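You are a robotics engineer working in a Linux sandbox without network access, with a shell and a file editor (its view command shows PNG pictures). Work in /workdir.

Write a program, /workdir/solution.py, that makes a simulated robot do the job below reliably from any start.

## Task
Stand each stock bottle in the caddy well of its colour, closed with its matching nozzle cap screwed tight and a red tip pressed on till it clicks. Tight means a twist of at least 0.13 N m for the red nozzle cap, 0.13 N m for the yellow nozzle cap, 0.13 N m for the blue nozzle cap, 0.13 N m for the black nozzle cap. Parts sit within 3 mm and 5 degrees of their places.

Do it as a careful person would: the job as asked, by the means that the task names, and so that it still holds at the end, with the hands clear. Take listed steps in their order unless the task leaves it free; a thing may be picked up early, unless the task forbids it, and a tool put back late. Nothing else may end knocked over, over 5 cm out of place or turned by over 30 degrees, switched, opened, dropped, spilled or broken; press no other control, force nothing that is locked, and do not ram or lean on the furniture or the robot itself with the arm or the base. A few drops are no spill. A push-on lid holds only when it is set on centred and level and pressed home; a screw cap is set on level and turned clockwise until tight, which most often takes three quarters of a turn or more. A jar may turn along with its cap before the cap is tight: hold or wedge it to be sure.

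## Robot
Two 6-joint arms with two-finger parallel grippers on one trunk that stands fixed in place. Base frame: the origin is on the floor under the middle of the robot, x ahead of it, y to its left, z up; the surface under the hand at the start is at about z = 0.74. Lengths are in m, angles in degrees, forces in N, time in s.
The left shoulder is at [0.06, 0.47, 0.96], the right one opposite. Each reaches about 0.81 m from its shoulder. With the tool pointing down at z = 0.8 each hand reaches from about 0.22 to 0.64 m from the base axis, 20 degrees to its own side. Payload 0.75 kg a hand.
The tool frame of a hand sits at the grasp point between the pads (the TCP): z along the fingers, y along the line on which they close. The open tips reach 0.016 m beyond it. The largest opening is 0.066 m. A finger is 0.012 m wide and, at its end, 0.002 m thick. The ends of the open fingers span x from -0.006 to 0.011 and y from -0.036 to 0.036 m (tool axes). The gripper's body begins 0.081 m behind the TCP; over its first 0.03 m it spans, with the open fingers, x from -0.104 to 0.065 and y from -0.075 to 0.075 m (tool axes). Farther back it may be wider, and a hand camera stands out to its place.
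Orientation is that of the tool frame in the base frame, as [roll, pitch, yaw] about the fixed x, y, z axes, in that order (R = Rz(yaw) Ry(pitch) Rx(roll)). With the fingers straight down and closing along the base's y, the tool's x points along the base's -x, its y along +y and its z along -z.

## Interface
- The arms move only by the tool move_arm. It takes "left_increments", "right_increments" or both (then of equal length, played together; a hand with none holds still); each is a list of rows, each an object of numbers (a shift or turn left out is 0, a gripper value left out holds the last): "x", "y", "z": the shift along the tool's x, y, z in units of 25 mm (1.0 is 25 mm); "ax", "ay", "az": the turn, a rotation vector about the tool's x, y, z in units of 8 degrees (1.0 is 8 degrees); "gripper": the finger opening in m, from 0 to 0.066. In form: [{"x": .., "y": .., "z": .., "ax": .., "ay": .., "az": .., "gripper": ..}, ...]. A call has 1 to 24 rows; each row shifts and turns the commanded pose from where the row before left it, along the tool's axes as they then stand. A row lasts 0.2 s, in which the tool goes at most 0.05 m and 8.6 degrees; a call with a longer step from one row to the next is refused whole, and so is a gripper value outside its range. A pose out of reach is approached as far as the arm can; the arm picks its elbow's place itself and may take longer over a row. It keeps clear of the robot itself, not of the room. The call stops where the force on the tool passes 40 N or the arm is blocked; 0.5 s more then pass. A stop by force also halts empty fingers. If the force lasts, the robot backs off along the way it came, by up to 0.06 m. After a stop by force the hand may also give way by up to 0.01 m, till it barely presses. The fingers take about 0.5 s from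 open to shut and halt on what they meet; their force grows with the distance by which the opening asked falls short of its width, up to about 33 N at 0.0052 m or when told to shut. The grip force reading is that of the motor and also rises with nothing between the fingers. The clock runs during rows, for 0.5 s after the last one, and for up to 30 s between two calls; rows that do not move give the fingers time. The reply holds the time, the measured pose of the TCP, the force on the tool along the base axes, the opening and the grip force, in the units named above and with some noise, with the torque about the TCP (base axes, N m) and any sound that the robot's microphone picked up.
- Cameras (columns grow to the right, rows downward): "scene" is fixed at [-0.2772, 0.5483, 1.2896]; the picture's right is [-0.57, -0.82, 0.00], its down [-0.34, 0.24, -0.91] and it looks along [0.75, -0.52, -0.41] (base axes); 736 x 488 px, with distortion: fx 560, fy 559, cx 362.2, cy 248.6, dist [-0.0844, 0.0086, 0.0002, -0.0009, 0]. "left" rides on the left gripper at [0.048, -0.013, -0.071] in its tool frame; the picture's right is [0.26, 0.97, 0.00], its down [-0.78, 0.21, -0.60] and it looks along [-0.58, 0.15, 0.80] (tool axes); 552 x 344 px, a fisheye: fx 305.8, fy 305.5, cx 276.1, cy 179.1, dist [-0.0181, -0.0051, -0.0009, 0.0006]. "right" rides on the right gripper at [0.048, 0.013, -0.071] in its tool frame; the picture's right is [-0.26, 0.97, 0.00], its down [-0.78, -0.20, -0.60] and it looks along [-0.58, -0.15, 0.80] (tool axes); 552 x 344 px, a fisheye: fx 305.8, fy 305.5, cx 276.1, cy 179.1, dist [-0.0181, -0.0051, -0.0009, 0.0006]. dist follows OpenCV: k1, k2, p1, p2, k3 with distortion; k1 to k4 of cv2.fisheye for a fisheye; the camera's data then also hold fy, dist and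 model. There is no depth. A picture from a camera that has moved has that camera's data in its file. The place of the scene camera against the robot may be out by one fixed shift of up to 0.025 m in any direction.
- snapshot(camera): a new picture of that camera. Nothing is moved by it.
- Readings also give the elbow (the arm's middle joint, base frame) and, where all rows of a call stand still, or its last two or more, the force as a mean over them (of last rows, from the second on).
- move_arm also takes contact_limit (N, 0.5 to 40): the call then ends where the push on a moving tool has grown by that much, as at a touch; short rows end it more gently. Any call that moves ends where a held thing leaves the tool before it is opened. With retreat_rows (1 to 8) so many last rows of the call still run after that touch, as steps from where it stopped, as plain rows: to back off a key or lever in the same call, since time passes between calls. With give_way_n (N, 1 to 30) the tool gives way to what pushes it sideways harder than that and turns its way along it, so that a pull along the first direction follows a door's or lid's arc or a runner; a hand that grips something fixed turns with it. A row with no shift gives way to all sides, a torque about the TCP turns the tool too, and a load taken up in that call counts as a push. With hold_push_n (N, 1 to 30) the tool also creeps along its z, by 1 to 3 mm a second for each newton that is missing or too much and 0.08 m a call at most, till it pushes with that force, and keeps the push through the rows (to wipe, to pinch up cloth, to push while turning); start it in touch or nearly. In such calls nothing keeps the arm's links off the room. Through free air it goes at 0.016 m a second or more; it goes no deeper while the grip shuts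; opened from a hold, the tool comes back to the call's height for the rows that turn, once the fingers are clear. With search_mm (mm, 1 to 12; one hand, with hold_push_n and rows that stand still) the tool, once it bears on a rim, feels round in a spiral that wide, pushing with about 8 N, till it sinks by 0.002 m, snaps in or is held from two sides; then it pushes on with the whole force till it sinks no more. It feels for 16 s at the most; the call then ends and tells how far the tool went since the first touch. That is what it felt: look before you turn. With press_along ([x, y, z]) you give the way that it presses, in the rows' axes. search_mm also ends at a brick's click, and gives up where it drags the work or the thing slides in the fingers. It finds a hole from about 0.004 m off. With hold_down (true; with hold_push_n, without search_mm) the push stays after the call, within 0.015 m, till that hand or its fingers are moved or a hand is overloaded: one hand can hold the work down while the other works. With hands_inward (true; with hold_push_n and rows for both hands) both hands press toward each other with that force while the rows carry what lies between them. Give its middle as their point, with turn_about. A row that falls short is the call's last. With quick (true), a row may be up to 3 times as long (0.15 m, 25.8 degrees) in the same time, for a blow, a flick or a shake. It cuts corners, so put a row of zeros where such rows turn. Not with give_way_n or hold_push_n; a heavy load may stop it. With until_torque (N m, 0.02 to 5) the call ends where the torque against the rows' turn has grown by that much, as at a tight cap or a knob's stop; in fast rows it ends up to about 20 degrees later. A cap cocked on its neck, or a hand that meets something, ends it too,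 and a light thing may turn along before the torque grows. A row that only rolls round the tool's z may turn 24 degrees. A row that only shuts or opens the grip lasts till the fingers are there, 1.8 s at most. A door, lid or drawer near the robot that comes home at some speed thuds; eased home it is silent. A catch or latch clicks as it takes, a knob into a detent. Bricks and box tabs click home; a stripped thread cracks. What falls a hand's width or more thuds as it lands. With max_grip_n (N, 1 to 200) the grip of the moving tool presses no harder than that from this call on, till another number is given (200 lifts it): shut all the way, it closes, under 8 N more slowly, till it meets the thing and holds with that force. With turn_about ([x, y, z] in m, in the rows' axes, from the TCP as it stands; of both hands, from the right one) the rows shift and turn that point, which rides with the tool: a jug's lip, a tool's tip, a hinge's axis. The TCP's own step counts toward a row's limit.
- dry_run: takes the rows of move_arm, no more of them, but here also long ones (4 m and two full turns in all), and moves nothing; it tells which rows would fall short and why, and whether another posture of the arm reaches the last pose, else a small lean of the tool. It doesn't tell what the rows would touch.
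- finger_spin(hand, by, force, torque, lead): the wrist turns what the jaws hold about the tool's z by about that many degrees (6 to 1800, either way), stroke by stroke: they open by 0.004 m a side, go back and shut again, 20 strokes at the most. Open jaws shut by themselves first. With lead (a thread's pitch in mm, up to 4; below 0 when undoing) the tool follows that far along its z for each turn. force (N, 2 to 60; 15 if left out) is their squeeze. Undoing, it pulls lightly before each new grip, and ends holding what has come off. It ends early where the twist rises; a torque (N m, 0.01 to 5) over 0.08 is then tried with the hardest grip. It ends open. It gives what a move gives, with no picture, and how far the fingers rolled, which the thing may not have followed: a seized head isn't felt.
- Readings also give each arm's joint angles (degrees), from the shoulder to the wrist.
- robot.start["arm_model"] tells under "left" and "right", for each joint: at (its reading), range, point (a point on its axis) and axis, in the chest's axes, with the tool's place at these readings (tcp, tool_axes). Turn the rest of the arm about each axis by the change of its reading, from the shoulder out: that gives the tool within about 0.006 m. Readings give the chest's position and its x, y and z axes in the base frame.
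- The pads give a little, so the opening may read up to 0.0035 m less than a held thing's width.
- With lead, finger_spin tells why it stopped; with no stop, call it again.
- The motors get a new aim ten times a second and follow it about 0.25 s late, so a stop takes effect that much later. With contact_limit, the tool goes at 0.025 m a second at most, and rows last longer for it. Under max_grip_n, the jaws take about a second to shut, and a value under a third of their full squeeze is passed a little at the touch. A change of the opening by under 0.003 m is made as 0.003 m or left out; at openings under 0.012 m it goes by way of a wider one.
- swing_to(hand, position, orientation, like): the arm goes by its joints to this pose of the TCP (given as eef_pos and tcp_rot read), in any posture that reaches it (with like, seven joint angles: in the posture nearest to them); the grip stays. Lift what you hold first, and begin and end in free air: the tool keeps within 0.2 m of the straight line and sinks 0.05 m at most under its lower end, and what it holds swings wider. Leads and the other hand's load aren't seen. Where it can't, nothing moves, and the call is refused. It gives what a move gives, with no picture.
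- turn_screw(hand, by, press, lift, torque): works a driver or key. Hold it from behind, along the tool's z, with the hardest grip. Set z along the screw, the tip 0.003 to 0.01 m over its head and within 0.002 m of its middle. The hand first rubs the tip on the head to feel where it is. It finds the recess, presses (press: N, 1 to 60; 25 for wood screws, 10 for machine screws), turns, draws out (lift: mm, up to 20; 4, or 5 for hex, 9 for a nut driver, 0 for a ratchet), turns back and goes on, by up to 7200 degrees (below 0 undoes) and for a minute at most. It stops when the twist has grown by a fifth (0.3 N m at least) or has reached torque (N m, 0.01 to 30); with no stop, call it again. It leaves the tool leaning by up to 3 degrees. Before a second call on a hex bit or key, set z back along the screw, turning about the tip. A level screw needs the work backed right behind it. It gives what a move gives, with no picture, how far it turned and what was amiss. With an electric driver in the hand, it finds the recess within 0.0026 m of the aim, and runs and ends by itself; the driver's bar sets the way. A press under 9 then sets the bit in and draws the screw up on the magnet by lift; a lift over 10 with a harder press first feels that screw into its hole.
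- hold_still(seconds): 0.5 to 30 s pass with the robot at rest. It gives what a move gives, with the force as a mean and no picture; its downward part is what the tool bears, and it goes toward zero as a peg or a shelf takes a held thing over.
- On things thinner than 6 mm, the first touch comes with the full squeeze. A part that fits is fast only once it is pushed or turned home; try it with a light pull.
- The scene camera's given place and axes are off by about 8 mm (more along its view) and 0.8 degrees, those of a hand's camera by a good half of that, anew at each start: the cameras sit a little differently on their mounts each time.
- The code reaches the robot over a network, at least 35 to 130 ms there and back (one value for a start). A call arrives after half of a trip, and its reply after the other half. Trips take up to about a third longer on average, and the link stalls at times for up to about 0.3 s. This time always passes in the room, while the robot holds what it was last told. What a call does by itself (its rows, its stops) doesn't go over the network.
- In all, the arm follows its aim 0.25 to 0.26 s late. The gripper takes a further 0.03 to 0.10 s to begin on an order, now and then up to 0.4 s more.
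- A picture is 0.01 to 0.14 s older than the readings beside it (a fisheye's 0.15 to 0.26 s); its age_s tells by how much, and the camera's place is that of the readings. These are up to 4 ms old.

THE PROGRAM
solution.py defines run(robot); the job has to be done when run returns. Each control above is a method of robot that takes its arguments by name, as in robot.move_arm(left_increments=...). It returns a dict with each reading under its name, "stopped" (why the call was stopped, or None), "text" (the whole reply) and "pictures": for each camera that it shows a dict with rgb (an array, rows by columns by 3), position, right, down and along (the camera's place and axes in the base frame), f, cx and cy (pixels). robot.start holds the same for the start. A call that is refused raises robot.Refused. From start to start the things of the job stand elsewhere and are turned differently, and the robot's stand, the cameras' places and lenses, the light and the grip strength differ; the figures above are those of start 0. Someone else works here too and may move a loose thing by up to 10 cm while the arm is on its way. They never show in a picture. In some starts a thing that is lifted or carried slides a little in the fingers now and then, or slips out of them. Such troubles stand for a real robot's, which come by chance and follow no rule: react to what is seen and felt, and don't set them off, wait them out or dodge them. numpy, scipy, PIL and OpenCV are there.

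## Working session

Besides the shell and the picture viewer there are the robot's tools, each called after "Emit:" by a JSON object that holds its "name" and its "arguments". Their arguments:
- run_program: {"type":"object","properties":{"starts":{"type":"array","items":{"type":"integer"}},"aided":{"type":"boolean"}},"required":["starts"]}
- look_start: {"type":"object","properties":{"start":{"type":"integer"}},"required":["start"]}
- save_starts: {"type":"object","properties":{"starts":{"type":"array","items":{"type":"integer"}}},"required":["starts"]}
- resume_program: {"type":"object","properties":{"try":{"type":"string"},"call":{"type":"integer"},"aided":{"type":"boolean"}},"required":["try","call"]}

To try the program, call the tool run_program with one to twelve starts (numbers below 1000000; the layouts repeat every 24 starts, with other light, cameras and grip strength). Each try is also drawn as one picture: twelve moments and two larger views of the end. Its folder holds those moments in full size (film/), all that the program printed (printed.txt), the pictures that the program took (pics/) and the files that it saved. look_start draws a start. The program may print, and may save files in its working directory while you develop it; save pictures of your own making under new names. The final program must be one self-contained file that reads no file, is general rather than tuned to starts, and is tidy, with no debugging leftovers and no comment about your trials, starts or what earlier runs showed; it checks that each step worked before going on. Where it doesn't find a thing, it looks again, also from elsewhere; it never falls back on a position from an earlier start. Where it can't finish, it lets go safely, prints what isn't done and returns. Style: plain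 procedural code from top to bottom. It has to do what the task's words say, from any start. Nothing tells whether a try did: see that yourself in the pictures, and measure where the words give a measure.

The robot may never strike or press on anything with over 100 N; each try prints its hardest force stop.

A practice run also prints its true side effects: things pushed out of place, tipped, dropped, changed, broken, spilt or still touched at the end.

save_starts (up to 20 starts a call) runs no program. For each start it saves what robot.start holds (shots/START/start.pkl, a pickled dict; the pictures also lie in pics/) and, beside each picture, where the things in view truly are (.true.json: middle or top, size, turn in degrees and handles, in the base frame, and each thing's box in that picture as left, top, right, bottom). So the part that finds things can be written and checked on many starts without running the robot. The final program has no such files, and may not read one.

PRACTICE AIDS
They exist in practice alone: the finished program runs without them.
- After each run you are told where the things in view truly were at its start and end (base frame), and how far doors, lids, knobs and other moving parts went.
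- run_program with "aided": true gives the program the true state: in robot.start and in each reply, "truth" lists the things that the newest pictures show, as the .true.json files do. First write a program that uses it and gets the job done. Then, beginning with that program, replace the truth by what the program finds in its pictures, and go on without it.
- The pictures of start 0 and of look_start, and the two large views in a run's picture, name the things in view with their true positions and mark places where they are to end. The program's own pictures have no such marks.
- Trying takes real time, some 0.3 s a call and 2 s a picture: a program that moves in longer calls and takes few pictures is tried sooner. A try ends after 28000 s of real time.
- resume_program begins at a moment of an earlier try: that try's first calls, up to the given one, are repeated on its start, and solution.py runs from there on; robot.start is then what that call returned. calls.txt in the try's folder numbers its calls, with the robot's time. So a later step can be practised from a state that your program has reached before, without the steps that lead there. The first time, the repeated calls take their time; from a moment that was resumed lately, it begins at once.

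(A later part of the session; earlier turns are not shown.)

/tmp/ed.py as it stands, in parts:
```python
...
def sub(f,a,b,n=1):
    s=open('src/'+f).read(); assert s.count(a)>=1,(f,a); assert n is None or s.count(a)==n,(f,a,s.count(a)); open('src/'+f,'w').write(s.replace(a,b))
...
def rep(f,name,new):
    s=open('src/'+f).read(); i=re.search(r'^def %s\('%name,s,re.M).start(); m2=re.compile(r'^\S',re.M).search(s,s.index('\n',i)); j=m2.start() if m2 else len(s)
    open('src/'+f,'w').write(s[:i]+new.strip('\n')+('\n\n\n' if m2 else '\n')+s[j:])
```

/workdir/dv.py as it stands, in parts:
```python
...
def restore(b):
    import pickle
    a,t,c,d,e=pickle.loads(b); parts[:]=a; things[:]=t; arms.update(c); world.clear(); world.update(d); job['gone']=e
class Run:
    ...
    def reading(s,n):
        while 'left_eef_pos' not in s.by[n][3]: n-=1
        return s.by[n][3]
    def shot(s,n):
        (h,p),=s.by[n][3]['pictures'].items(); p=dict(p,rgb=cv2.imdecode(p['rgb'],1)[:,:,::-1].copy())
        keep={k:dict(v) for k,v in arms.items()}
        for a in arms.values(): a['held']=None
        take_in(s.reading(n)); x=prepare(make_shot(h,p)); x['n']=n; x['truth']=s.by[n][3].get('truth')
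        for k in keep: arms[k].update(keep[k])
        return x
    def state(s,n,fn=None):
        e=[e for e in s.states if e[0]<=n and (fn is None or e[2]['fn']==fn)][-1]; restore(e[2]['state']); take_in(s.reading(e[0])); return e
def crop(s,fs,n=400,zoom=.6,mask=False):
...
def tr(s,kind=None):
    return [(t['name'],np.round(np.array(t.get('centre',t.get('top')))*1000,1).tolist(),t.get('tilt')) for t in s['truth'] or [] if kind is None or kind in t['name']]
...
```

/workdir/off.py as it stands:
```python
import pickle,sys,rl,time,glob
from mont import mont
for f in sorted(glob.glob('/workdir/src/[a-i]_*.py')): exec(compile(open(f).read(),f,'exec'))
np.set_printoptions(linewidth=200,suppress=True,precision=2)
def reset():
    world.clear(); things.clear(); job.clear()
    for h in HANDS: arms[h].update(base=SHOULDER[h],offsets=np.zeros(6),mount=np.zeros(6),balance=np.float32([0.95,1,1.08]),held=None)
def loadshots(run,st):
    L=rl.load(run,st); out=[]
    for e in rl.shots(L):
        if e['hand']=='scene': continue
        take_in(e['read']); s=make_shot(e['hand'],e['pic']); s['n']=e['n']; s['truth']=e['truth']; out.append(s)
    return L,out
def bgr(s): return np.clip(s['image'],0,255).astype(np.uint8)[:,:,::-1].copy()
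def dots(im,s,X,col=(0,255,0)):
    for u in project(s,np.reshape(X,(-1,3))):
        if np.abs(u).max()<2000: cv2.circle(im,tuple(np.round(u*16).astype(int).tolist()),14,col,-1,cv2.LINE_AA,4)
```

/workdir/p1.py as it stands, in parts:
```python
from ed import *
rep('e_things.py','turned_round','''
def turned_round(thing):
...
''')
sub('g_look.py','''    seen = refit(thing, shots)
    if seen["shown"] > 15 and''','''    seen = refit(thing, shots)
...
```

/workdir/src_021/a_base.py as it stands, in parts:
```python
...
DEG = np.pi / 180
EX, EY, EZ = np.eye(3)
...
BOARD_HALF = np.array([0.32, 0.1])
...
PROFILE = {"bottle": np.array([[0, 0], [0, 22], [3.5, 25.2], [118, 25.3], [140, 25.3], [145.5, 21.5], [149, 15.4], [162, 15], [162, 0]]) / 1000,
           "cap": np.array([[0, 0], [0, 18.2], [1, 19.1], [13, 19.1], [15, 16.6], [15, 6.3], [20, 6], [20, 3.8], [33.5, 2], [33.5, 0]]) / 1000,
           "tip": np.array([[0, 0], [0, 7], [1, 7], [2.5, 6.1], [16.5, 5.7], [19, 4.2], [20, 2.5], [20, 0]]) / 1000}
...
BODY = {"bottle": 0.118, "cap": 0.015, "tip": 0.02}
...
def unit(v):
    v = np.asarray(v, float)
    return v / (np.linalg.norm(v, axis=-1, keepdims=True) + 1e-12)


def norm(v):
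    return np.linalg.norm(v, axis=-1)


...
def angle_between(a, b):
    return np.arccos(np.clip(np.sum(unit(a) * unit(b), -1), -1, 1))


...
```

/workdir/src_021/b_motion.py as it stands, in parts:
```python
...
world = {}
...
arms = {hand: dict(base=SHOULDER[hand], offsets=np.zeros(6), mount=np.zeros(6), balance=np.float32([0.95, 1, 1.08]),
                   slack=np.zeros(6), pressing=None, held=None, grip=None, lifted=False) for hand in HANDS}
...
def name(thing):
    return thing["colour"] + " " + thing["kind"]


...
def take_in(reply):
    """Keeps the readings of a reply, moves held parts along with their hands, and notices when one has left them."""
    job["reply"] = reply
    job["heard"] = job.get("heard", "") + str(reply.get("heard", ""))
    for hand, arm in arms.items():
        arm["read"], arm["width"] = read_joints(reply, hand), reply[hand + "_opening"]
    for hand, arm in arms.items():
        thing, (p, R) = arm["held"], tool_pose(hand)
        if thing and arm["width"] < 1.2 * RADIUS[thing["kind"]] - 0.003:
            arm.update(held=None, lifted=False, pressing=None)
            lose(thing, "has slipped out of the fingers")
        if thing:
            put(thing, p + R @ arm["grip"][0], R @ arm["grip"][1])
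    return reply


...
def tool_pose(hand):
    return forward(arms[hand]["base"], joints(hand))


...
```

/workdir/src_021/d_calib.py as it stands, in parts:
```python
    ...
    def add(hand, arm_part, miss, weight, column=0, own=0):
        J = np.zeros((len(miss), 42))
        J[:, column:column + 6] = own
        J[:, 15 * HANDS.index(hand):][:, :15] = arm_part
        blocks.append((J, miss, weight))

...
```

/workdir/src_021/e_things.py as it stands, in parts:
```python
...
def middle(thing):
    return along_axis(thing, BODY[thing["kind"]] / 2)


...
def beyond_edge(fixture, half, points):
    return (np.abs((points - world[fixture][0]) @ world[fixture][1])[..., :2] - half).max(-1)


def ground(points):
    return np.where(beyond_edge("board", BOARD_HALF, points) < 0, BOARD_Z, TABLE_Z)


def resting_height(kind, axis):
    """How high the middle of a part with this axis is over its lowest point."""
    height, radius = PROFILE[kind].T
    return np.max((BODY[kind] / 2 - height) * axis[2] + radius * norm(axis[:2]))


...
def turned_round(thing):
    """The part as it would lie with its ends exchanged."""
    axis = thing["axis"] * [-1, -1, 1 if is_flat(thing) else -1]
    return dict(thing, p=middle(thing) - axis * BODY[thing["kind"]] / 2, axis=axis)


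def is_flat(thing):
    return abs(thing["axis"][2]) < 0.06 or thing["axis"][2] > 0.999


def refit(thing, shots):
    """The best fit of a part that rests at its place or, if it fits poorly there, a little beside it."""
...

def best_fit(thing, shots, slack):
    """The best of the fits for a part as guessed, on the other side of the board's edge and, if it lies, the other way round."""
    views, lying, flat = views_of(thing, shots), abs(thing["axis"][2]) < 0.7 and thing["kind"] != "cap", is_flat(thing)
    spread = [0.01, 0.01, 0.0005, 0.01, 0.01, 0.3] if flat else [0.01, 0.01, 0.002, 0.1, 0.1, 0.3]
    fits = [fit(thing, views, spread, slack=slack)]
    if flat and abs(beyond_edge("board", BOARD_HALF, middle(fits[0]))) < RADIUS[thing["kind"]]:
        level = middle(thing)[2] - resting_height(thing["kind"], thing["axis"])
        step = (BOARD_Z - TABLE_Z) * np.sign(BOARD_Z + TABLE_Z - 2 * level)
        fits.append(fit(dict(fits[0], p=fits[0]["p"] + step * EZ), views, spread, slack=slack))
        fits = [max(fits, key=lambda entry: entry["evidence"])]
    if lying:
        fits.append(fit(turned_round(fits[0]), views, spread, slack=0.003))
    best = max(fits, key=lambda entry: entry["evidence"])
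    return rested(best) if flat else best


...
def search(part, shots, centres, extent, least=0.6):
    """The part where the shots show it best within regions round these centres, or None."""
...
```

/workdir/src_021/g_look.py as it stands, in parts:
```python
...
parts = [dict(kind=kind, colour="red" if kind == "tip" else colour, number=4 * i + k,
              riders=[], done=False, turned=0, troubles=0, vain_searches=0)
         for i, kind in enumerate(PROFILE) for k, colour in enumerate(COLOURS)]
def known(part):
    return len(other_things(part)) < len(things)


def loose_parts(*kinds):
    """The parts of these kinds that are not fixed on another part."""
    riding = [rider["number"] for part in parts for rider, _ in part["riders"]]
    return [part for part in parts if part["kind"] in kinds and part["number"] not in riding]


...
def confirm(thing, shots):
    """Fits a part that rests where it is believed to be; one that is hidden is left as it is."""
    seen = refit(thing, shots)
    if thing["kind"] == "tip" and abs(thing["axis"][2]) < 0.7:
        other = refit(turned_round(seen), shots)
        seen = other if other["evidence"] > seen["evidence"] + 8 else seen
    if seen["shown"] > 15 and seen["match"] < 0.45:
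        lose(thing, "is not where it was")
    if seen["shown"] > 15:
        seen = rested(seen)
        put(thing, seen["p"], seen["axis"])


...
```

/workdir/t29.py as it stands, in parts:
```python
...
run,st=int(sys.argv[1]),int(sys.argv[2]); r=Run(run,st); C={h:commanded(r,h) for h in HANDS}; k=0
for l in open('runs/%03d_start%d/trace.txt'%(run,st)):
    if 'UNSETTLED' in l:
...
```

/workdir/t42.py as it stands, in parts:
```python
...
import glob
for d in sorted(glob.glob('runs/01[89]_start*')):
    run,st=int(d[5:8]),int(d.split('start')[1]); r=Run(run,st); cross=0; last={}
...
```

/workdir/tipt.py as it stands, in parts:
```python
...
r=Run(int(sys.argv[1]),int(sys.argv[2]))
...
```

```bash
cd /workdir; cat tipt.py | head -30; cat > t47.py <<'E'
from dv import *
import glob,re
for d in sorted(glob.glob('runs/01[89]_start*')+glob.glob('runs/021_start*')):
    run,st=int(d[5:8]),int(d.split('start')[1]); r=Run(run,st); L=open(d+'/trace.txt').read().split('\n')
    for i,l in enumerate(L):
        m=re.match(r'(\d+) \d+ \.+  shut (\w+) (\[.*?\]) cost (\S+) .* F(\[.*\]) o(\S+)',l)
        if not m or float(m[6])>20: continue
        n,h=int(m[1]),m[2]; r.state(n); 
        for a in arms.values(): a['held']=None
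        def rel(n):
            R_=r.reading(n); take_in(R_); p,R=tool_pose(h); T=np.array([t['centre'] for t in R_['truth'] if 'tip' in t['name']]); c=T[norm(T-p).argmin()]; return ((c-p)@R*1000).round(1),round(R_[h+'_opening']*1000,1)
        nx=[x for x in L[i:] if 'near e' in x or '!!' in x][0]; k=int(nx.split()[0])
        print(st,n,h[0],m[3],m[4],'Fz',m[5].split()[-1],*rel(n),*rel(n+1),'|',*rel(k),nx[nx.index('!!'):][:40] if '!!' in nx else '')
E
./py t47.py
```

```text
from dv import *
r=Run(int(sys.argv[1]),int(sys.argv[2]))
for a in sys.argv[3:]:
  lo,hi=map(int,a.split('-'))
  for n in range(lo,hi+1):
    R=r.by[n][3]; k=[k for k in r.by[n][2] if 'incr' in k]
    if not k: continue
    h=k[0].split('_')[0]; p=np.array(R[h+'_eef_pos'])
    f=lambda s:min((t for t in R['truth'] if t['name'].endswith(s)),key=lambda t:norm((np.array(t['centre'])-p)))
    T,C=f('tip'),f('cap'); print(n,'tip-cap',(np.array(T['centre'])-C['centre'])*1000,'tilt',T['tilt'],C['tilt'],'cap',np.array(C['centre'])*1000,'hand',p*1000,R[h+'_contact_force'],R.get('heard',''))
  print()
106 173 r [10. -84. 15.0 22] 7.7 Fz 3.4] [ 3.5 -1.2 15.9] 11.0 [ 3.4 -1.1 16. ] 11.0 | [ 2.3  0.7 16.4] 11.0 
106 353 l [10. -74. 12.0 22] 3.5 Fz 3.6] [ 5.5 -0.5 13. ] 11.7 [ 5.7 -0.9 12.9] 11.7 | [ 7.4 -0.4 12.9] 11.7 
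106 521 l [10. -99. 13.0 22] 9.2 Fz 8.2] [ 2.5  0.6 10.7] 11.9 [ 2.5  0.5 11.6] 11.9 | [ 4.5 -0.2 10. ] 12.1 
106 706 l [12. -49. 13.0 18] 36.5 Fz 15.7] [ 5.1 -0.5 18.1] 11.0 [ 5.3 -1.  18.5] 11.0 | [ 5.2  0.8 18.5] 11.0 
113 179 r [10. -66. 12.0 22] 3.7 Fz 1.3] [ 4.6  1.6 12.5] 11.2 [ 4.7  2.3 12.3] 11.2 | [ 3.4 -0.1 14.3] 11.2 
113 358 r [11. -50. 13.0 22] 5.8 Fz 0.1] [ 3.7 -1.3 13.2] 10.9 [ 3.9 -1.9 13.3] 10.9 | [ 3.1 -1.6 14.5] 10.9 
113 535 l [10. -74. 15.0 18] 6.4 Fz 4.9] [ 6.8 -1.8 16.7] 10.9 [ 6.4 -2.1 16.2] 10.9 | [ 7.2  0.8 14.1] 10.9 
113 767 r [11. -65. 13.0 18] 5.4 Fz ] [ 4.3 -1.7 13.3] 11.2 [ 3.9 -1.4 13.1] 11.2 | [ 2.1 -0.5 15.1] 11.2 
115 165 r [10. -84. 12.0 22] 4.8 Fz -0.3] [ 6.7 -1.7 11.3] 11.2 [ 6.9 -1.8 11.4] 11.2 | [ 7.3 -0.7 11.6] 11.2 
115 337 l [10. -84. 12.0 22] 3.8 Fz 0.1] [ 5.6 -0.3 10.2] 11.9 [ 6.  -0.7 10.6] 11.9 | [ 3.4  2.6 10.5] 11.9 
115 575 r [10. -74. 13.0 18] 5.6 Fz 1.6] [ 6.1  0.7 13. ] 11.2 [ 5.7  1.2 13.2] 11.2 | [ 5.3 -0.2 13.2] 11.2 
115 786 r [10. -84. 12.0 22] 5.6 Fz 0.5] [ 4.   0.9 12. ] 11.2 [ 5.   0.9 12. ] 11.2 | [ 4.4 -0.4 12.2] 11.2 
121 163 r [10. -84. 13.0 22] 5.7 Fz 0.7] [ 5.5  1.8 11.9] 11.4 [ 5.6  1.8 11.5] 11.4 | [ 5.2  1.6 11.2] 11.2 
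121 408 l [10. -84. 12.0 22] 4.1 Fz 3.8] [ 5.  -1.6 12.1] 11.2 [ 4.6 -1.2 12.2] 11.2 | [ 5.  -2.2 10. ] 11.2 
121 591 l [12. -100. 15.0 22] 11.1 Fz 2.4] [ 6.6 -0.3 15.1] 11.6 [ 6.6  0.1 14.8] 11.6 | [ 6.4 -1.8 13.4] 11.6 
121 761 l [11. -129. 14.0 22] 11.1 Fz 2.7] [ 5.2 -0.7 13.1] 11.2 [ 4.5 -1.6 13.4] 11.2 | [ 3.3 -1.  14.2] 11.2 
121 783 l [10. -85. 13.0 22] 6.7 Fz -0.5] [ 3.6 -0.7 12.1] 11.6 [ 3.2 -1.5 10.9] 11.6 | [ 5.9 -2.2 10.2] 11.6 
120 172 r [11. -75. 12.0 22] 3.6 Fz 3.3] [ 5.8 -2.5 11.5] 11.3 [ 5.3 -3.1 11.4] 11.3 | [6.4 1.2 9.1] 11.3 
120 408 l [11. -85. 12.0 22] 5.1 Fz 0.4] [ 4.6  1.7 12.4] 11.0 [ 4.7  1.8 12. ] 11.0 | [ 5.9 -1.9 13.2] 11.0 
120 586 l [10. -74. 12.0 22] 3.0 Fz 3.4] [ 3.6 -2.4 10.9] 11.3 [ 2.7 -2.6 11.5] 11.3 | [ 4.3 -1.3 12.8] 11.3 
120 766 l [10. -84. 12.0 22] 3.0 Fz 0.1] [ 7.5  0.8 12.1] 11.3 [ 6.9  0.4 11.1] 11.3 | [ 4.7 -2.  12.4] 11.3 
122 169 l [10. -84. 13.0 22] 6.4 Fz 1.9] [ 6.7  1.5 12.4] 11.5 [ 7.3  0.9 12.2] 11.5 | [ 7.1 -2.  10.7] 11.5 
122 344 l [10. 99. 13.0 22] 8.8 Fz 0.1] [ 2.2  0.1 10.7] 11.5 [ 2.1  0.4 11. ] 11.5 | [ 2.6  2.3 11.2] 11.5 
122 464 r [10. -66. 12.0 22] 3.0 Fz 1.6] [ 3.4 -1.3 12.9] 11.0 [ 3.8 -0.8 12.1] 11.0 | [ 2.7 -0.8 12. ] 11.0 
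122 667 l [11. -100. 15.0 22] 12.2 Fz -0.4] [ 7.6  1.  16.1] 11.5 [ 7.9  0.5 15.6] 11.5 | [ 7.  -2.2 14.9] 11.5 
123 169 r [11. -99. 13.0 22] 9.4 Fz ] [ 4.8  4.4 12. ] 11.2 [ 4.7  4.1 12. ] 11.2 | [ 5.3  0.  14.4] 11.2 
123 352 r [10. -75. 12.0 22] 3.9 Fz 2.5] [ 3.4 -2.9 11.9] 11.2 [ 2.7 -3.1 11. ] 11.2 | [ 3.7  0.4 14.3] 11.2 
123 543 l [10. -74. 12.0 22] 3.1 Fz 4.4] [ 4.4 -2.5 13.1] 11.2 [ 4.7 -1.6 13.2] 11.2 | [ 6.4  1.  12.2] 10.9 
123 794 l [12. 85. 12.0 22] 5.8 Fz 1.8] [ 0.2  1.6 12. ] 10.9 [ 0.1  1.8 11.9] 10.9 | [-2.3 -0.2 10.9] 10.9 
126 167 l [11. -99. 13.0 22] 8.8 Fz 0.4] [0.2 1.1 9.8] 11.1 [ 1.2  2.1 10.2] 11.1 | [ 4.2 -3.6  8.9] 11.1 
126 400 l [6. -65. 12.0 22] 3.3 Fz 0.2] [ 6.3  2.  13.1] 11.4 [ 5.7  1.1 12.6] 11.4 | [ 3.5 -0.5 13.9] 11.3 
126 577 r [9. 57. 13.0 22] 5.2 Fz 0.2] [ 0.7  1.9 15.4] 11.0 [ 0.7  1.9 14.9] 11.0 | [ 2.9 -2.  13.4] 11.0 
126 743 l [10. -85. 12.0 22] 3.1 Fz 2.4] [ 5.7  2.2 11.4] 11.2 [ 5.9  2.9 11.4] 11.2 | [ 5.2 -3.1 11.8] 11.1 
127 179 r [13. -75. 12.0 22] 4.0 Fz 0.1] [ 4.3  0.6 11.5] 11.3 [ 4.2  0.3 11.7] 11.3 | [ 6.   0.8 12.7] 11.3 
127 214 l [10. -100. 13.0 22] 11.4 Fz -1.2] [ 4.8 -0.5 13.5] 11.3 [ 5.  -0.  13.3] 11.3 | [ 4.4  0.4 13.1] 11.3 
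127 439 l [10. -85. 12.0 22] 4.0 Fz -0.7] [ 4.9 -0.2 10.9] 11.3 [ 5.6  0.3 10.4] 11.3 | [ 4.4  1.9 11.1] 11.3 
127 608 l [9. -74. 12.0 22] 3.1 Fz -0.7] [ 3.8 -1.  10.8] 11.9 [ 3.3 -0.6 10.7] 11.9 | [ 3.1  1.7 11.4] 11.9 
127 874 l [10. -84. 13.0 22] 5.5 Fz 2.3] [ 3.4  0.7 12.3] 11.3 [ 3.9  0.7 11.9] 11.3 | [ 3.   2.3 12.6] 11.3 
128 165 r [12. -65. 12.0 22] 3.2 Fz 4.9] [ 7.8 -5.1 15.4] 11.2 [ 8.1 -5.4 15.5] 10.9 | [ 5.4 -3.5 19. ] 10.9 
128 389 l [10. -75. 14.0 22] 6.3 Fz ] [ 9.9  0.2 14.7] 11.2 [10.1 -0.1 15.5] 11.2 | [ 8.8  5.6 13.1] 10.9 
128 565 l [10. -85. 12.0 22] 3.3 Fz 1.7] [ 3.   1.2 10.9] 11.2 [ 2.8  1.8 11.6] 11.2 | [7.8 5.2 9.7] 11.2 
128 735 l [10. -75. 12.0 22] 3.6 Fz 3.8] [ 1.3  1.  10.6] 11.2 [ 1.6  0.5 10.9] 11.2 | [ 8.1  5.6 10.4] 10.9 
129 182 l [10. 74. 12.0 22] 8.0 Fz 0.4] [ 1.6  4.9 12.2] 11.2 [ 1.7  4.6 12.5] 11.2 | [ 1.5 -4.7  8.6] 11.2 
129 359 r [9. -99. 12.0 22] 7.0 Fz 0.9] [ 5.6 -6.6 13.8] 11.1 [ 5.2 -6.8 13.5] 11.1 | [ 3.7 -6.  20. ] 11.1 
129 535 r [9. 84. 12.0 22] 4.8 Fz 6.4] [-2.5 -3.7 14.1] 10.9 [-2.4 -4.1 14.3] 10.9 | [-0.2  7.4 14. ] 10.8 
129 714 l [9. -75. 12.0 22] 2.9 Fz -0.9] [11.3 -0.5 13.3] 11.2 [10.7 -0.3 13.4] 11.2 | [8.3 5.4 9.8] 10.9 
132 179 r [10. -84. 12.0 22] 3.3 Fz 1.3] [ 6.3  2.1 13.2] 11.2 [ 5.9  2.3 12.9] 11.2 | [ 4.2  0.4 12.1] 11.2 
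132 356 r [11. -74. 12.0 22] 2.8 Fz 0.3] [ 5.4  4.7 11.9] 11.5 [ 4.5  4.4 11.2] 11.5 | [ 4.   0.1 11.6] 11.5 
132 530 r [9. -99. 13.0 22] 9.1 Fz ] [ 1.6  2.3 11.1] 11.5 [ 1.5  1.3 11.4] 11.5 | [2.7 0.2 9.9] 11.5 
132 711 r [11. -99. 12.0 22] 7.2 Fz 0.5] [ 8.2  1.6 10.8] 11.5 [ 6.9  1.4 10.7] 11.5 | [ 4.4  0.8 10.6] 11.5 
134 155 l [12. -85. 13.0 22] 6.5 Fz 1.8] [ 9.9 -3.2 12.6] 11.3 [ 9.8 -2.1 12.4] 11.3 | [ 6.6  3.7 13.7] 11.3 
134 328 r [11. -75. 12.0 22] 3.9 Fz 3.9] [ 1.6  3.3 13.3] 11.0 [ 1.3  3.6 13.7] 11.0 | [ 3.4 -4.5 17.6] 11.0 
134 497 r [10. 74. 14.0 22] 8.4 Fz 1.6] [ 4.9 -3.2 13.2] 11.3 [ 5.1 -3.3 13. ] 11.3 | [ 2.   2.9 11.7] 11.3 
134 672 r [12. -130. 15.0 22] 13.1 Fz 4.2] [ 1.8 -1.9 16.7] 11.2 [ 1.2 -2.1 16.2] 11.2 | [ 4.8 -4.8 14.8] 11.2 
134 693 r [11. -99. 12.0 22] 7.1 Fz 2.2] [ 5.5 -5.1 12.4] 11.0 [ 5.2 -5.2 12.9] 11.0 | [ 6.1 -4.9 13.8] 11.0 
140 166 r [10. -49. 13.0 22] 5.4 Fz 2.8] [ 2.6  0.  13.8] 11.1 [ 2.6  0.1 13.5] 11.1 | [ 3.3  0.8 15.9] 11.1 
140 339 l [8. -75. 12.0 22] 3.1 Fz 1.9] [ 1.6  0.7 10.5] 11.3 [ 1.7  0.6 10.6] 11.3 | [ 6.1 -1.   9.4] 11.3 
140 515 r [12. -75. 12.0 22] 4.6 Fz 1.6] [ 6.5 -0.3 10.5] 11.2 [ 6.1  0.3 10.6] 11.2 | [ 5.7 -1.   9.3] 11.2 
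140 824 r [11. -85. 12.0 22] 3.5 Fz 3.8] [ 6.4 -0.2 11.9] 11.1 [ 6.9  0.4 11.4] 11.1 | [ 7.8  1.4 10.4] 11.1 
142 153 r [10. -85. 12.0 22] 3.1 Fz ] [ 9.4 -2.1 13. ] 11.1 [ 9.7 -2.6 13.7] 11.1 | [ 3.7 -1.1 10.1] 11.0 
142 396 r [10. -66. 12.0 22] 2.9 Fz 1.2] [ 2.8  5.1 10.4] 11.9 [ 3.4  5.2 11. ] 11.8 | [ 4.1 -1.7  8.5] 11.8 
142 560 r [11. -85. 12.0 22] 4.1 Fz 3.5] [ 5.2 -4.9 13.2] 11.0 [ 4.8 -4.2 12.7] 11.0 | [ 5.  -0.7 10.5] 11.0 
142 722 l [10. -75. 12.0 22] 3.5 Fz 0.9] [13.2 -2.8 11.4] 10.9 [12.9 -2.6 11.4] 10.9 | [11.9 -2.9 11.9] 10.6 
142 962 r [11. -85. 13.0 22] 5.8 Fz 1.1] [ 9.5  2.2 11.6] 11.7 [ 9.4  2.6 11.6] 11.7 | [ 4.4 -0.4  7.6] 11.7 
143 169 r [11. 85. 12.0 22] 5.8 Fz 1.7] [-3.4  7.3 10.9] 11.0 [-3.3  6.6 10.7] 11.0 | [ 0.3  3.3 17.4] 11.0 
143 333 r [11. 85. 13.0 22] 7.5 Fz ] [-0.6  8.3 12.7] 11.4 [-0.9  8.4 13.1] 11.4 | [ 1.7  3.8 18.9] 11.4 
143 508 r [10. -74. 12.0 22] 3.0 Fz 1.9] [ 9.3  3.7 13.6] 11.0 [ 9.7  4.4 13.8] 11.0 | [ 0.5  0.1 19.5] 11.0 
143 683 r [11. -85. 12.0 22] 3.3 Fz 5.6] [-1.6  6.8 12.3] 11.0 [-1.1  7.  12.5] 11.0 | [ 3.1 -0.2 22.6] 11.0 
122 179 l [11. -84. 14.0 22] 6.8 Fz -0.2] [ 7.3  1.7 12.5] 11.0 [ 7.8  1.5 12.4] 11.0 | [ 7.9 -2.4 11.8] 11.0 
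122 420 l [11. 85. 14.0 22] 8.2 Fz 0.2] [-0.6 -0.5 13.2] 11.0 [-0.8 -0.  13.3] 11.0 | [-0.7  2.3 12.5] 11.0 
122 619 r [11. -65. 12.0 22] 3.0 Fz -0.1] [ 4.3 -0.8 10.5] 11.8 [ 3.5 -1.  10.7] 11.8 | [ 3.  -1.3 10. ] 11.8 
122 805 l [12. -100. 15.0 22] 13.0 Fz 2.9] [ 8.1  1.2 15.1] 11.0 [ 8.2  1.5 14.6] 11.0 | [ 8.  -2.7 13.7] 11.0 
148 163 l [11. -99. 12.0 22] 7.3 Fz 0.7] [ 1.2 -5.7 13. ] 11.2 [ 1.9 -5.8 13.1] 11.2 | [ 5.8  3.8 17.8] 11.2 
148 344 l [9. -74. 14.0 22] 6.6 Fz -0.5] [-1.9  2.9 11. ] 11.2 [-2.5  1.8 11.4] 11.2 | [ 5.3  4.  20. ] 10.9 
148 514 l [10. -84. 12.0 22] 4.8 Fz 0.5] [ 4.8 -6.3 13.5] 11.2 [ 4.7 -6.5 12.8] 11.2 | [ 3.3  3.7 19. ] 11.2 
148 694 r [10. -66. 12.0 22] 3.0 Fz 1.4] [ 0.6  4.7 11.5] 11.2 [ 0.3  4.4 11.4] 11.2 | [ 2.4 -5.4 13.5] 11.2 
149 228 l [10. 84. 14.0 22] 8.1 Fz 1.2] [ 5.  -6.4  8.6] 11.9 [ 5.7 -6.1  8.7] 11.9 | [3.5 3.5 6.4] 11.9 
149 401 l [11. -74. 12.0 22] 3.0 Fz 5.1] [10.4 -3.  13.4] 11.3 [10.  -3.5 12.9] 11.3 | [ 7.4 -1.4  7.4] 11.3 
149 571 r [10. 74. 12.0 22] 5.8 Fz 4.2] [-2.8 -0.7 14.5] 11.1 [-2.4 -1.2 14.7] 11.1 | [ 3.1  0.4 16.6] 11.1 
149 751 r [10. -74. 12.0 22] 3.3 Fz 1.1] [ 7.7 -1.2 12.5] 11.1 [ 7.2 -1.3 12.6] 11.1 | [ 3.1  4.  13.7] 11.1 
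154 168 r [12. -84. 15.0 22] 7.7 Fz -0.4] [ 2.1 -0.1 15.8] 11.2 [ 1.6  0.2 16. ] 11.2 | [ 2.7  0.6 16.4] 11.2 
154 374 l [10. -74. 12.0 22] 3.1 Fz 2.8] [ 8.3 -0.7 11.6] 11.0 [ 8.2 -0.7 12.5] 11.0 | [ 9.4 -2.5 11.1] 11.0 
154 553 l [11. -85. 13.0 22] 7.5 Fz 0.8] [ 6.5 -0.3 13.3] 11.0 [ 6.1 -0.7 13.6] 11.0 | [ 9.5 -1.7 13. ] 11.0 
154 732 l [12. -53. 14.5 19] 38.6 Fz 4.8] [ 8.   0.5 20.4] 10.7 [ 8.5  1.1 20.7] 10.7 | [ 8.4 -0.5 21.1] 10.7 
155 168 r [10. -66. 12.0 22] 3.0 Fz 1.6] [ 7.9 -0.4 14.9] 10.9 [ 7.9  0.1 14.8] 10.9 | [ 2.2  2.7 15.7] 10.9 
155 355 l [10. -65. 12.0 22] 4.9 Fz 0.3] [ 0.7 -1.9 12.5] 11.2 [ 1.5 -2.4 12.8] 11.2 | [ 5.3  1.8 13.1] 11.2 
155 531 l [11. -57. 13.0 22] 4.1 Fz 6.4] [ 4.  -2.7 13.7] 11.2 [ 4.3 -3.1 13.8] 11.2 | [ 8.2 -0.4 13.3] 11.2 
155 701 r [15. 100. 12.0 22] 10.0 Fz 0.7] [-3.8  2.3 10.4] 10.9 [-3.9  2.7 10.4] 10.9 | [-2.5  2.2 14.9] 10.9 
157 169 r [11. -49. 13.0 22] 4.9 Fz -0.1] [ 6.5 -2.1 16.1] 11.0 [ 6.3 -2.8 16.4] 11.0 | [ 2.5 -0.9 19. ] 11.0 
157 346 r [10. -84. 12.0 22] 3.2 Fz 3.1] [ 1.3 -0.4 11.7] 11.2 [ 1.9 -0.3 12.4] 11.2 | [ 5.6  4.6 14.1] 11.2 
157 525 l [10. -75. 12.0 22] 3.6 Fz 6.6] [ 1.8  3.1 11.8] 11.2 [ 1.1  3.  12. ] 11.5 | [ 7.7 -0.4  7. ] 11.2 
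157 760 r [10. -84. 13.0 22] 6.3 Fz 3.5] [ 2.6 -1.8 13.4] 11.2 [ 2.1 -2.3 12.8] 11.2 | [ 5.8  3.7 13.5] 11.2 
159 162 r [10. -100. 14.0 22] 9.0 Fz 5.9] [ 7.3 -2.9 14.1] 11.0 [ 7.1 -2.9 14.3] 11.0 | [ 3.7  3.6 15.1] 11.0 
159 335 r [11. -66. 12.0 22] 3.2 Fz -0.1] [ 2.3  2.5 10.3] 11.6 [2.5 2.5 9.5] 11.6 | [5.5 2.  8.9] 11.4 
159 511 r [11. 84. 13.0 22] 7.3 Fz 2.9] [ 0.   3.1 13.6] 11.6 [ 0.3  3.4 13.3] 11.6 | [ 1.8 -3.6 15.6] 11.6 
159 742 l [10. 75. 12.0 22] 3.7 Fz ] [ 5.  -1.9 11.7] 11.0 [ 5.5 -1.8 11.4] 11.0 | [1.3 1.7 9.2] 11.0 
160 159 l [10. -75. 12.0 22] 3.3 Fz ] [11.6 -3.2 12.7] 11.1 [11.7 -2.9 12.4] 11.1 | [11.5  4.3 10.8] 10.7 
160 464 l [10. -84. 13.0 22] 5.6 Fz 0.4] [ 7.3  2.3 13.1] 11.2 [ 7.4  2.  13.1] 11.2 | [ 4.5  4.8 10.5] 11.2 
160 691 l [10. -99. 15.0 22] 10.9 Fz 3.9] [ 8.8 -1.2 21.7] 10.4 [ 8.6 -1.7 21.8] 10.4 | [189.3 150.4 -52.8] 0.0 !! the red tip has slipped out of the fi
160 760 l [10. -85. 15.0 18] 18.3 Fz 5.1] [ 7.1 -1.5 17.1] 10.9 [ 7.2 -1.3 16.4] 10.9 | [ 4.2  4.6 14.8] 10.9 
161 160 r [10. -66. 12.0 22] 4.4 Fz 2.6] [ 4.9  0.9 12.1] 11.4 [ 4.8  1.4 12.9] 11.4 | [ 3.1  0.4 13.5] 11.4 
161 324 r [9. -50. 13.0 22] 5.8 Fz 0.2] [ 3.  -0.5 13. ] 11.2 [ 2.7 -0.7 12.7] 11.2 | [ 2.4 -1.4 14.4] 11.2 
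161 505 l [10. -84. 14.0 22] 6.8 Fz 12.9] [ 6.8 -2.9 18.5] 10.9 [ 6.3 -3.  18.1] 10.9 | [ 8.  -0.6 16.5] 10.9 
161 717 r [10. -65. 12.0 18] 5.0 Fz 4.7] [ 3.5 -0.7 11.2] 11.2 [ 4.  -0.8 11.4] 11.4 | [ 3.5  0.2 13.5] 11.4 
162 171 l [8. 65. 12.0 22] 4.5 Fz 7.5] [ 4.9 -2.4 10.5] 12.3 [ 5.4 -2.9 11. ] 12.2 | [-0.2  2.  11.3] 11.6 
162 339 l [11. -74. 12.0 22] 2.9 Fz 8.9] [ 4.8  1.2 11.1] 11.7 [ 4.4  1.8 11.5] 11.7 | [ 9.5 -4.7 10.7] 11.6 
162 508 r [9. -65. 12.0 22] 3.7 Fz 1.3] [ 1.7 -0.5 10.6] 11.6 [ 1.9  0.1 10. ] 11.6 | [ 5.3 -0.9 10.7] 11.2 
162 681 r [11. 85. 13.0 22] 8.0 Fz 4.2] [ 2.8  1.9 13.7] 11.7 [ 2.8  1.6 13.3] 11.7 | [ 1.4 -1.1 12.6] 11.6 
163 170 r [10. -84. 13.0 22] 6.1 Fz ] [ 4.4 -2.1 12.7] 11.6 [ 4.6 -1.7 12.8] 11.6 | [ 6.  -0.2 13. ] 11.6 
163 352 l [11. -85. 12.0 22] 3.6 Fz ] [ 7.4  0.1 13.2] 11.3 [ 7.7 -0.  13.5] 11.3 | [ 5.6  1.6 13.8] 11.0 
163 534 r [10. -74. 15.0 18] 6.6 Fz 1.5] [ 3.6  1.7 15.3] 11.3 [ 3.8  1.4 15.9] 11.3 | [ 5.5 -1.3 15.6] 11.3 
163 750 r [9. -84. 13.0 22] 8.0 Fz 3.3] [ 4.2  1.5 13.9] 11.9 [ 3.8  1.7 14. ] 11.9 | [ 5.1 -0.2 13.6] 11.9 
165 224 r [10. 65. 15.0 22] 8.1 Fz 1.9] [ 2.7 -4.4 17.1] 11.1 [ 2.2 -3.5 17. ] 11.1 | [ 2.5  2.8 12.2] 11.1 
165 394 l [11. -84. 12.0 22] 3.2 Fz 5.8] [9.6 1.1 9.1] 11.1 [9.6 1.1 9. ] 11.1 | [8.3 1.1 9.3] 11.1 
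165 580 l [10. -65. 12.0 22] 4.6 Fz 12.8] [ 2.6 -2.7 10.4] 11.8 [ 3.  -2.8 11. ] 11.5 | [ 5.1 -1.1 12.1] 11.5 
165 749 r [11. 84. 13.0 22] 8.1 Fz 3.3] [ 6.8  1.7 12.2] 11.1 [ 6.3  1.4 11.8] 11.1 | [ 1.6  4.4 13. ] 11.1 
```

```bash
cd /workdir; cat > t48.py <<'E'
from dv import *
np.set_printoptions(precision=2)
r=Run(21,160)
for n in (54,230,400,677,691):
    e=r.state(n); print(e[0],[(t['number'],(middle(t)*1000).round(1).tolist(),t['axis'].round(2).tolist()) for t in things if t['kind']=='tip' and t['number'] in(8,10,11) and t['p'][2]<.8], world['board'][0]*1000)
r.state(683); s=r.shot(683); print(tr(s,'tip'))
f=[e for e in r.fits if e[0]==683]; 
ims=[crop(s,dict(f[0][2]['before']),400,1.2),crop(s,dict(f[0][2]['after']),400,1.2)]
cv2.imwrite('v/a.png',np.hstack(ims))
E
./py t48.py
```

```text
54 [(8, [342.4, 66.6, 748.4], [-0.09, -0.71, -0.7]), (10, [386.6, 113.9, 755.5], [0.54, -0.84, -0.05]), (11, [345.2, 166.3, 746.5], [-0.14, -0.99, -0.05])] [452.96 -19.23 748.  ]
227 [(8, [342.4, 66.6, 748.4], [-0.09, -0.71, -0.7]), (10, [386.6, 113.9, 755.5], [0.54, -0.84, -0.05]), (11, [345.2, 166.3, 746.5], [-0.14, -0.99, -0.05])] [452.96 -19.23 748.  ]
398 [(8, [342.2, 66.4, 748.5], [-0.07, -0.69, -0.72]), (10, [388.2, 114.6, 755.5], [0.53, -0.85, -0.05]), (11, [345.2, 166.4, 746.5], [-0.12, -0.99, -0.05])] [452.96 -19.23 748.  ]
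677 [(8, [342.2, 66.2, 748.5], [-0.09, -0.68, -0.73]), (11, [345.2, 166.3, 746.5], [-0.12, -0.99, -0.05])] [452.96 -19.23 748.  ]
677 [(8, [342.2, 66.2, 748.5], [-0.09, -0.68, -0.73]), (11, [345.2, 166.3, 746.5], [-0.12, -0.99, -0.05])] [452.96 -19.23 748.  ]
[('red nozzle tip', [344.0, 70.0, 746.0], 93), ('red nozzle tip', [502.0, 24.0, 938.0], 0), ('red nozzle tip', [502.0, 97.0, 938.0], 0), ('red nozzle tip', [345.0, 169.0, 746.0], 93)]
```

View /workdir/v/a.png

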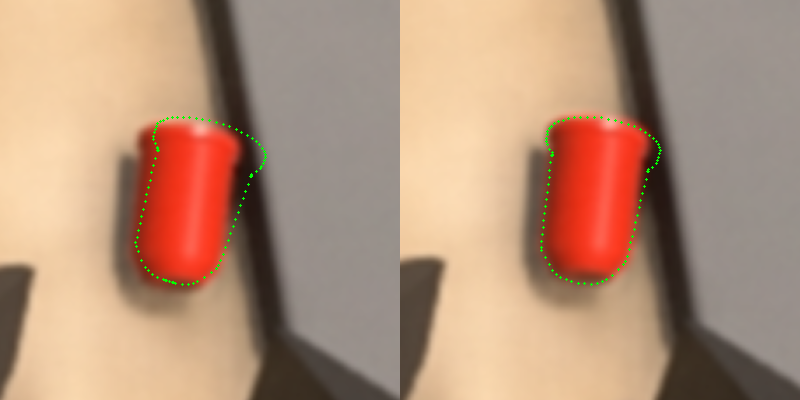

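```bash
cd /workdir; cat > t49.py <<'E'
from dv import *
import glob
for d in sorted(glob.glob('runs/01[789]_start*')+glob.glob('runs/021_start*')):
    run,st=int(d[5:8]),int(d.split('start')[1]); r=Run(run,st); seen=set()
    for e in r.states:
        if e[2]['fn']!='grasp': continue
        restore(e[2]['state']); T=r.reading(e[0]).get('truth') or []
        for t in loose_parts(*PROFILE):
            if not known(t) or t['done'] or middle(t)[2]>.85: continue
            c=[x for x in T if t['kind'] in x['name'] and t['colour'] in x['name']]
            if not c: continue
            x=min(c,key=lambda x:norm(np.array(x['centre'])-middle(t))); dd=norm(np.array(x['centre'])-middle(t))*1000; tilt=angle_between(t['axis'],EZ)/DEG
            if dd<25 and (abs(tilt-x['tilt'])>6 or not is_flat(t) and tilt>5) and (t['number'],round(x['tilt']/10)) not in seen:
                seen.add((t['number'],round(x['tilt']/10))); print(run,st,e[0],name(t),t['number'],'tilt %.0f true %d d %.0f'%(tilt,x['tilt'],dd),'edge %.0f'%(beyond_edge('board',BOARD_HALF,middle(t))*1000),'<<<' if abs(tilt-x['tilt'])>6 else '')
E
./py t49.py; cat t32.py
```

```text
17 108 57 blue bottle 2 tilt 49 true 50 d 21 edge 40 
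17 108 57 yellow cap 5 tilt 20 true 20 d 13 edge 9 
17 116 57 red cap 4 tilt 16 true 17 d 9 edge 14 
17 116 57 black cap 7 tilt 18 true 17 d 10 edge 13 
17 116 82 red tip 8 tilt 55 true 56 d 2 edge 7 
17 97 57 red cap 4 tilt 19 true 17 d 11 edge 14 
17 97 57 blue cap 6 tilt 16 true 15 d 10 edge 16 
18 115 57 black cap 7 tilt 17 true 16 d 11 edge 15 
18 121 57 red cap 4 tilt 20 true 17 d 11 edge 14 
18 121 57 blue cap 6 tilt 18 true 15 d 10 edge 16 
19 120 57 red cap 4 tilt 21 true 21 d 11 edge 8 
19 122 57 yellow cap 5 tilt 24 true 23 d 8 edge 6 
19 123 57 blue cap 6 tilt 18 true 16 d 13 edge 16 
19 123 57 red tip 11 tilt 136 true 134 d 2 edge 8 
19 126 57 black cap 7 tilt 15 true 16 d 8 edge 15 
19 128 57 blue cap 6 tilt 19 true 18 d 10 edge 12 
19 128 57 black cap 7 tilt 20 true 18 d 16 edge 11 
19 129 57 red cap 4 tilt 20 true 19 d 14 edge 10 
19 129 57 blue cap 6 tilt 23 true 24 d 11 edge 6 
19 129 57 red tip 8 tilt 101 true 93 d 6 edge -51 <<<
19 132 57 blue bottle 2 tilt 49 true 50 d 21 edge 40 
19 132 57 yellow cap 5 tilt 20 true 20 d 12 edge 9 
19 134 57 black cap 7 tilt 20 true 17 d 12 edge 14 
19 140 57 red cap 4 tilt 17 true 17 d 9 edge 14 
19 140 57 black cap 7 tilt 18 true 17 d 10 edge 13 
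19 140 57 red tip 8 tilt 55 true 56 d 1 edge 7 
21 122 54 yellow cap 5 tilt 25 true 23 d 8 edge 6 
21 122 331 red cap 4 tilt 5 true 0 d 10 edge 48 
21 154 54 red tip 10 tilt 79 true 93 d 3 edge -10 <<<
21 155 54 black cap 7 tilt 21 true 19 d 9 edge 10 
21 159 54 red cap 4 tilt 18 true 18 d 12 edge 12 
21 160 54 red tip 8 tilt 134 true 93 d 4 edge 12 <<<
21 161 54 red tip 10 tilt 129 true 93 d 3 edge 12 <<<
21 163 54 black cap 7 tilt 19 true 16 d 11 edge 15 
# take_stock replay on all surveys of a run: t32.py RUN:ST[:n..]; prints scores of true fits
from dv import *
for a in sys.argv[1:]:
    a=a.split(':'); st=int(a[1]); r=Run(int(a[0]),st)
    for e in r.states:
        if e[2]['fn']=='take_stock' and (len(a)<3 or str(e[0]) in a[2].split(',')):
            n0=[s for s in r.states if s[2]['fn']=='survey' and s[0]<e[0]][-1][0]
            restore(e[2]['state']); S=[r.shot(n) for n in range(n0,e[0]+1) if r.by[n][1]=='snapshot']; take_in(r.reading(e[0])); t0=time.time()
            take_stock(S); out=[]; T={}
            for s in S:
                for t in s['truth'] or []:
                    if 'centre' in t: T[t['name'],tuple(np.round(t['centre'],2))]=t
            for p in parts:
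                if not known(p): out.append('MISSING '+name(p)); continue
                c=along_axis(p,length(p)/2); d=min([norm(np.array(t['centre'])-c) for t in T.values() if t['name'].endswith(p['kind']) and t['name'].startswith(p['colour'])] or [0])
                f=best_fit(p,S,.002) if any(p is x for x in loose_parts(*PROFILE)) and not p['done'] else None
                if d>.008 or f and (f['agreement']<.65 or f['match']<.8): out.append('%s d%.0f'%(name(p),d*1000)+(' a%.2f c%.2f m%.2f'%(f['agreement'],f['contrast'],f['match']) if f else ''))
            print(st,e[0],'%.0fs'%(time.time()-t0),' | '.join(out),flush=True)
```

```bash
cd /workdir; cat > /tmp/e.py <<'E'
from ed import *
rep('e_things.py','rested','''def levelled(thing):
    """The part standing or lying flat on board or table under its middle."""
    kind, axis = thing["kind"], thing["axis"]
    flat = EZ if axis[2] > 0.7 else unit(unit(axis * [1, 1, 0]) - EZ * 0.05 * (kind == "tip"))
    centre = np.r_[middle(thing)[:2], ground(middle(thing)) + resting_height(kind, flat)]
    return dict(thing, p=centre - flat * BODY[kind] / 2, axis=flat)


def rested(thing):
    """The part laid exactly on board or table, if it stands or lies flat there."""
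    level = levelled(thing)
    near = angle_between(thing["axis"], level["axis"]) < (10 if thing["kind"] == "tip" else 5) * DEG
    return level if near and norm(middle(level) - middle(thing)) < 0.004 else thing
''')
E
./py /tmp/e.py; cat > t50.py <<'E'
from dv import *
for a,num in (('17:116',8),('19:140',8),('19:123',11),('19:129',8),('21:154',10),('21:160',8),('21:161',10),('19:126',7),('19:128',6),('19:132',2),('21:159',4)):
    run,st=map(int,a.split(':')); r=Run(run,st)
    e=[e for e in r.states if e[2]['fn']=='grasp'][0]; restore(e[2]['state']); S=[r.shot(n) for n in range(0,e[0]+1) if r.by[n][1]=='snapshot']; take_in(r.reading(e[0]))
    t=parts[num]; f=best_fit(t,S,.002); g=best_fit(levelled(f),S,.004)
    D=lambda f:'tilt %.0f ev %.0f m%.2f sh%d'%(angle_between(f['axis'],EZ)/DEG,f['evidence'],f['match'],f['shown'])
    print(a,name(t),D(f),'|',D(g))
    for x in r.fits:
        b=x[2]['before']
        if b['number']==num and len(x[2]['shots'])==1 and b['p'][2]<.85:
            restore(x[2]['state']); take_in(r.reading(x[0])); s=[r.shot(x[2]['shots'][0])]; t=parts[num]
            f=refit(t,s); print('    close',x[0],D(f),'|',D(refit(levelled(f),s)),'|',D(refit(turned_round(levelled(f)),s))); break
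E
./py t50.py
```

```text
17:116 red tip tilt 55 ev 312 m0.98 sh260 | tilt 93 ev 187 m0.84 sh262
    close 614 tilt 57 ev 81 m0.93 sh62 | tilt 93 ev 56 m0.72 sh67 | tilt 93 ev 60 m0.70 sh66
19:140 red tip tilt 55 ev 292 m0.97 sh253 | tilt 93 ev 169 m0.83 sh253
    close 510 tilt 54 ev 80 m0.92 sh60 | tilt 93 ev 49 m0.68 sh67 | tilt 93 ev 54 m0.68 sh66
19:123 red tip tilt 136 ev 270 m0.91 sh260 | tilt 93 ev 144 m0.77 sh274
    close 787 tilt 133 ev 82 m0.93 sh65 | tilt 93 ev 49 m0.64 sh61 | tilt 93 ev 40 m0.80 sh59
19:129 red tip tilt 97 ev 286 m0.97 sh248 | tilt 93 ev 285 m0.96 sh245
    close 244 tilt 101 ev 26 m0.85 sh28 | tilt 93 ev 28 m0.86 sh30 | tilt 93 ev 27 m0.86 sh30
21:154 red tip tilt 84 ev 253 m0.96 sh243 | tilt 93 ev 250 m0.94 sh248
    close 364 tilt 80 ev 68 m0.79 sh58 | tilt 93 ev 82 m0.92 sh61 | tilt 93 ev 52 m0.61 sh59
21:160 red tip tilt 135 ev 265 m0.96 sh233 | tilt 93 ev 267 m0.96 sh231
    close 227 tilt 134 ev 11 m0.70 sh28 | tilt 93 ev 29 m0.86 sh31 | tilt 93 ev 28 m0.86 sh31
21:161 red tip tilt 128 ev 274 m0.97 sh242 | tilt 93 ev 259 m0.95 sh232
    close 221 tilt 129 ev 14 m0.73 sh28 | tilt 93 ev 31 m0.88 sh35 | tilt 93 ev 26 m0.86 sh31
19:126 black cap tilt 15 ev 202 m0.97 sh192 | tilt 0 ev 165 m0.88 sh188
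    close 496 tilt 15 ev 37 m0.92 sh67 | tilt 0 ev 7 m0.57 sh67 | tilt 0 ev 7 m0.57 sh67
19:128 blue cap tilt 19 ev 339 m0.97 sh266 | tilt 0 ev 238 m0.78 sh244
    close 477 tilt 19 ev 77 m0.92 sh57 | tilt 0 ev 57 m0.51 sh67 | tilt 0 ev 57 m0.51 sh67
19:132 blue bottle tilt 49 ev 667 m0.93 sh633 | tilt 90 ev 200 m0.59 sh658
    close 598 tilt 49 ev 123 m0.94 sh125 | tilt 90 ev 1 m0.32 sh112 | tilt 90 ev 15 m0.36 sh68
21:159 red cap tilt 18 ev 348 m0.96 sh270 | tilt 0 ev 254 m0.82 sh256
    close 431 tilt 18 ev 77 m0.92 sh57 | tilt 0 ev 62 m0.61 sh67 | tilt 0 ev 62 m0.61 sh67
```

```bash
cd /workdir; cat > /tmp/e.py <<'E'
from ed import *
sub('e_things.py','''    return rested(best) if flat else best
''','''    return rested(best) if flat else likelier(best, best_fit(levelled(best), shots, slack))
''')
sub('e_things.py','''def best_fit(thing, shots, slack):
    """The best of the fits for a part as guessed, on the other side of the board's edge and, if it lies, the other way round."""''','''def likelier(tilted, level):
    """A part is taken to be tilted only if that fits clearly better."""
    return level if level["evidence"] > tilted["evidence"] - 0.1 * abs(tilted["evidence"]) else tilted


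def best_fit(thing, shots, slack):
    """The best of the fits for a part as guessed, level, on the other side of the board's edge and, if it lies, the other way round."""''')
sub('g_look.py','''    seen = refit(thing, shots)
    if thing["kind"] == "tip" and abs(thing["axis"][2]) < 0.7:''','''    seen = refit(thing, shots)
    if not is_flat(thing):
        seen = likelier(seen, refit(levelled(seen), shots))
    if thing["kind"] == "tip" and abs(seen["axis"][2]) < 0.7:''')
E
./py /tmp/e.py; cat off.py | head -30; grep -h ' grip ' runs/019_start1*/trace.txt runs/021_start1*/trace.txt | python3 -c "
import sys,re,numpy as np
for l in sys.stdin:
    if 'unchanged' in l: print(l.strip()); continue
    v=np.array([float(x) for x in re.search(r'array\(\[(.*?)\]',l)[1].split(',')]); a=float(re.search(r'float64\((.*?)\)',l)[1])
    if np.linalg.norm(v)>5 or a>8: print(l.strip())
"; grep -h ' grip ' runs/019_start1*/trace.txt runs/021_start1*/trace.txt | wc -l
```

```text
import pickle,sys,rl,time,glob
from mont import mont
for f in sorted(glob.glob('/workdir/src/[a-i]_*.py')): exec(compile(open(f).read(),f,'exec'))
np.set_printoptions(linewidth=200,suppress=True,precision=2)
def reset():
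    world.clear(); things.clear(); job.clear()
    for h in HANDS: arms[h].update(base=SHOULDER[h],offsets=np.zeros(6),mount=np.zeros(6),balance=np.float32([0.95,1,1.08]),held=None)
def loadshots(run,st):
    L=rl.load(run,st); out=[]
    for e in rl.shots(L):
        if e['hand']=='scene': continue
        take_in(e['read']); s=make_shot(e['hand'],e['pic']); s['n']=e['n']; s['truth']=e['truth']; out.append(s)
    return L,out
def bgr(s): return np.clip(s['image'],0,255).astype(np.uint8)[:,:,::-1].copy()
def dots(im,s,X,col=(0,255,0)):
    for u in project(s,np.reshape(X,(-1,3))):
        if np.abs(u).max()<2000: cv2.circle(im,tuple(np.round(u*16).astype(int).tolist()),14,col,-1,cv2.LINE_AA,4)
482 921 ...  grip black bottle [475, 480] (array([-4.6,  0.9, -3.5]), np.float64(1.9))
216 412 ...  grip black bottle [216] (array([ 1.5, -0.3,  8.3]), np.float64(2.0))
748 1348 ...  grip blue bottle [748] unchanged
520 985 ...  grip red tip [520] (array([-3.1, -0.9,  0.5]), np.float64(14.9))
727 1406 ...  grip red tip [727] (array([7. , 1.6, 1.4]), np.float64(4.4))
425 819 ...  grip red tip [425] unchanged
164 352 ...  grip red tip [164] (array([ 6.2, -0. ,  1.2]), np.float64(7.8))
241 495 ....  grip black bottle [241] (array([-69.6,  -0.5,   0. ]), np.float64(59.0))
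510 1001 ...  grip red tip [510] (array([ 1. , -0.1,  4.3]), np.float64(44.0))
300 621 ....  grip blue bottle [300] (array([ 3.5, -0.3,  3.8]), np.float64(0.6))
492
```

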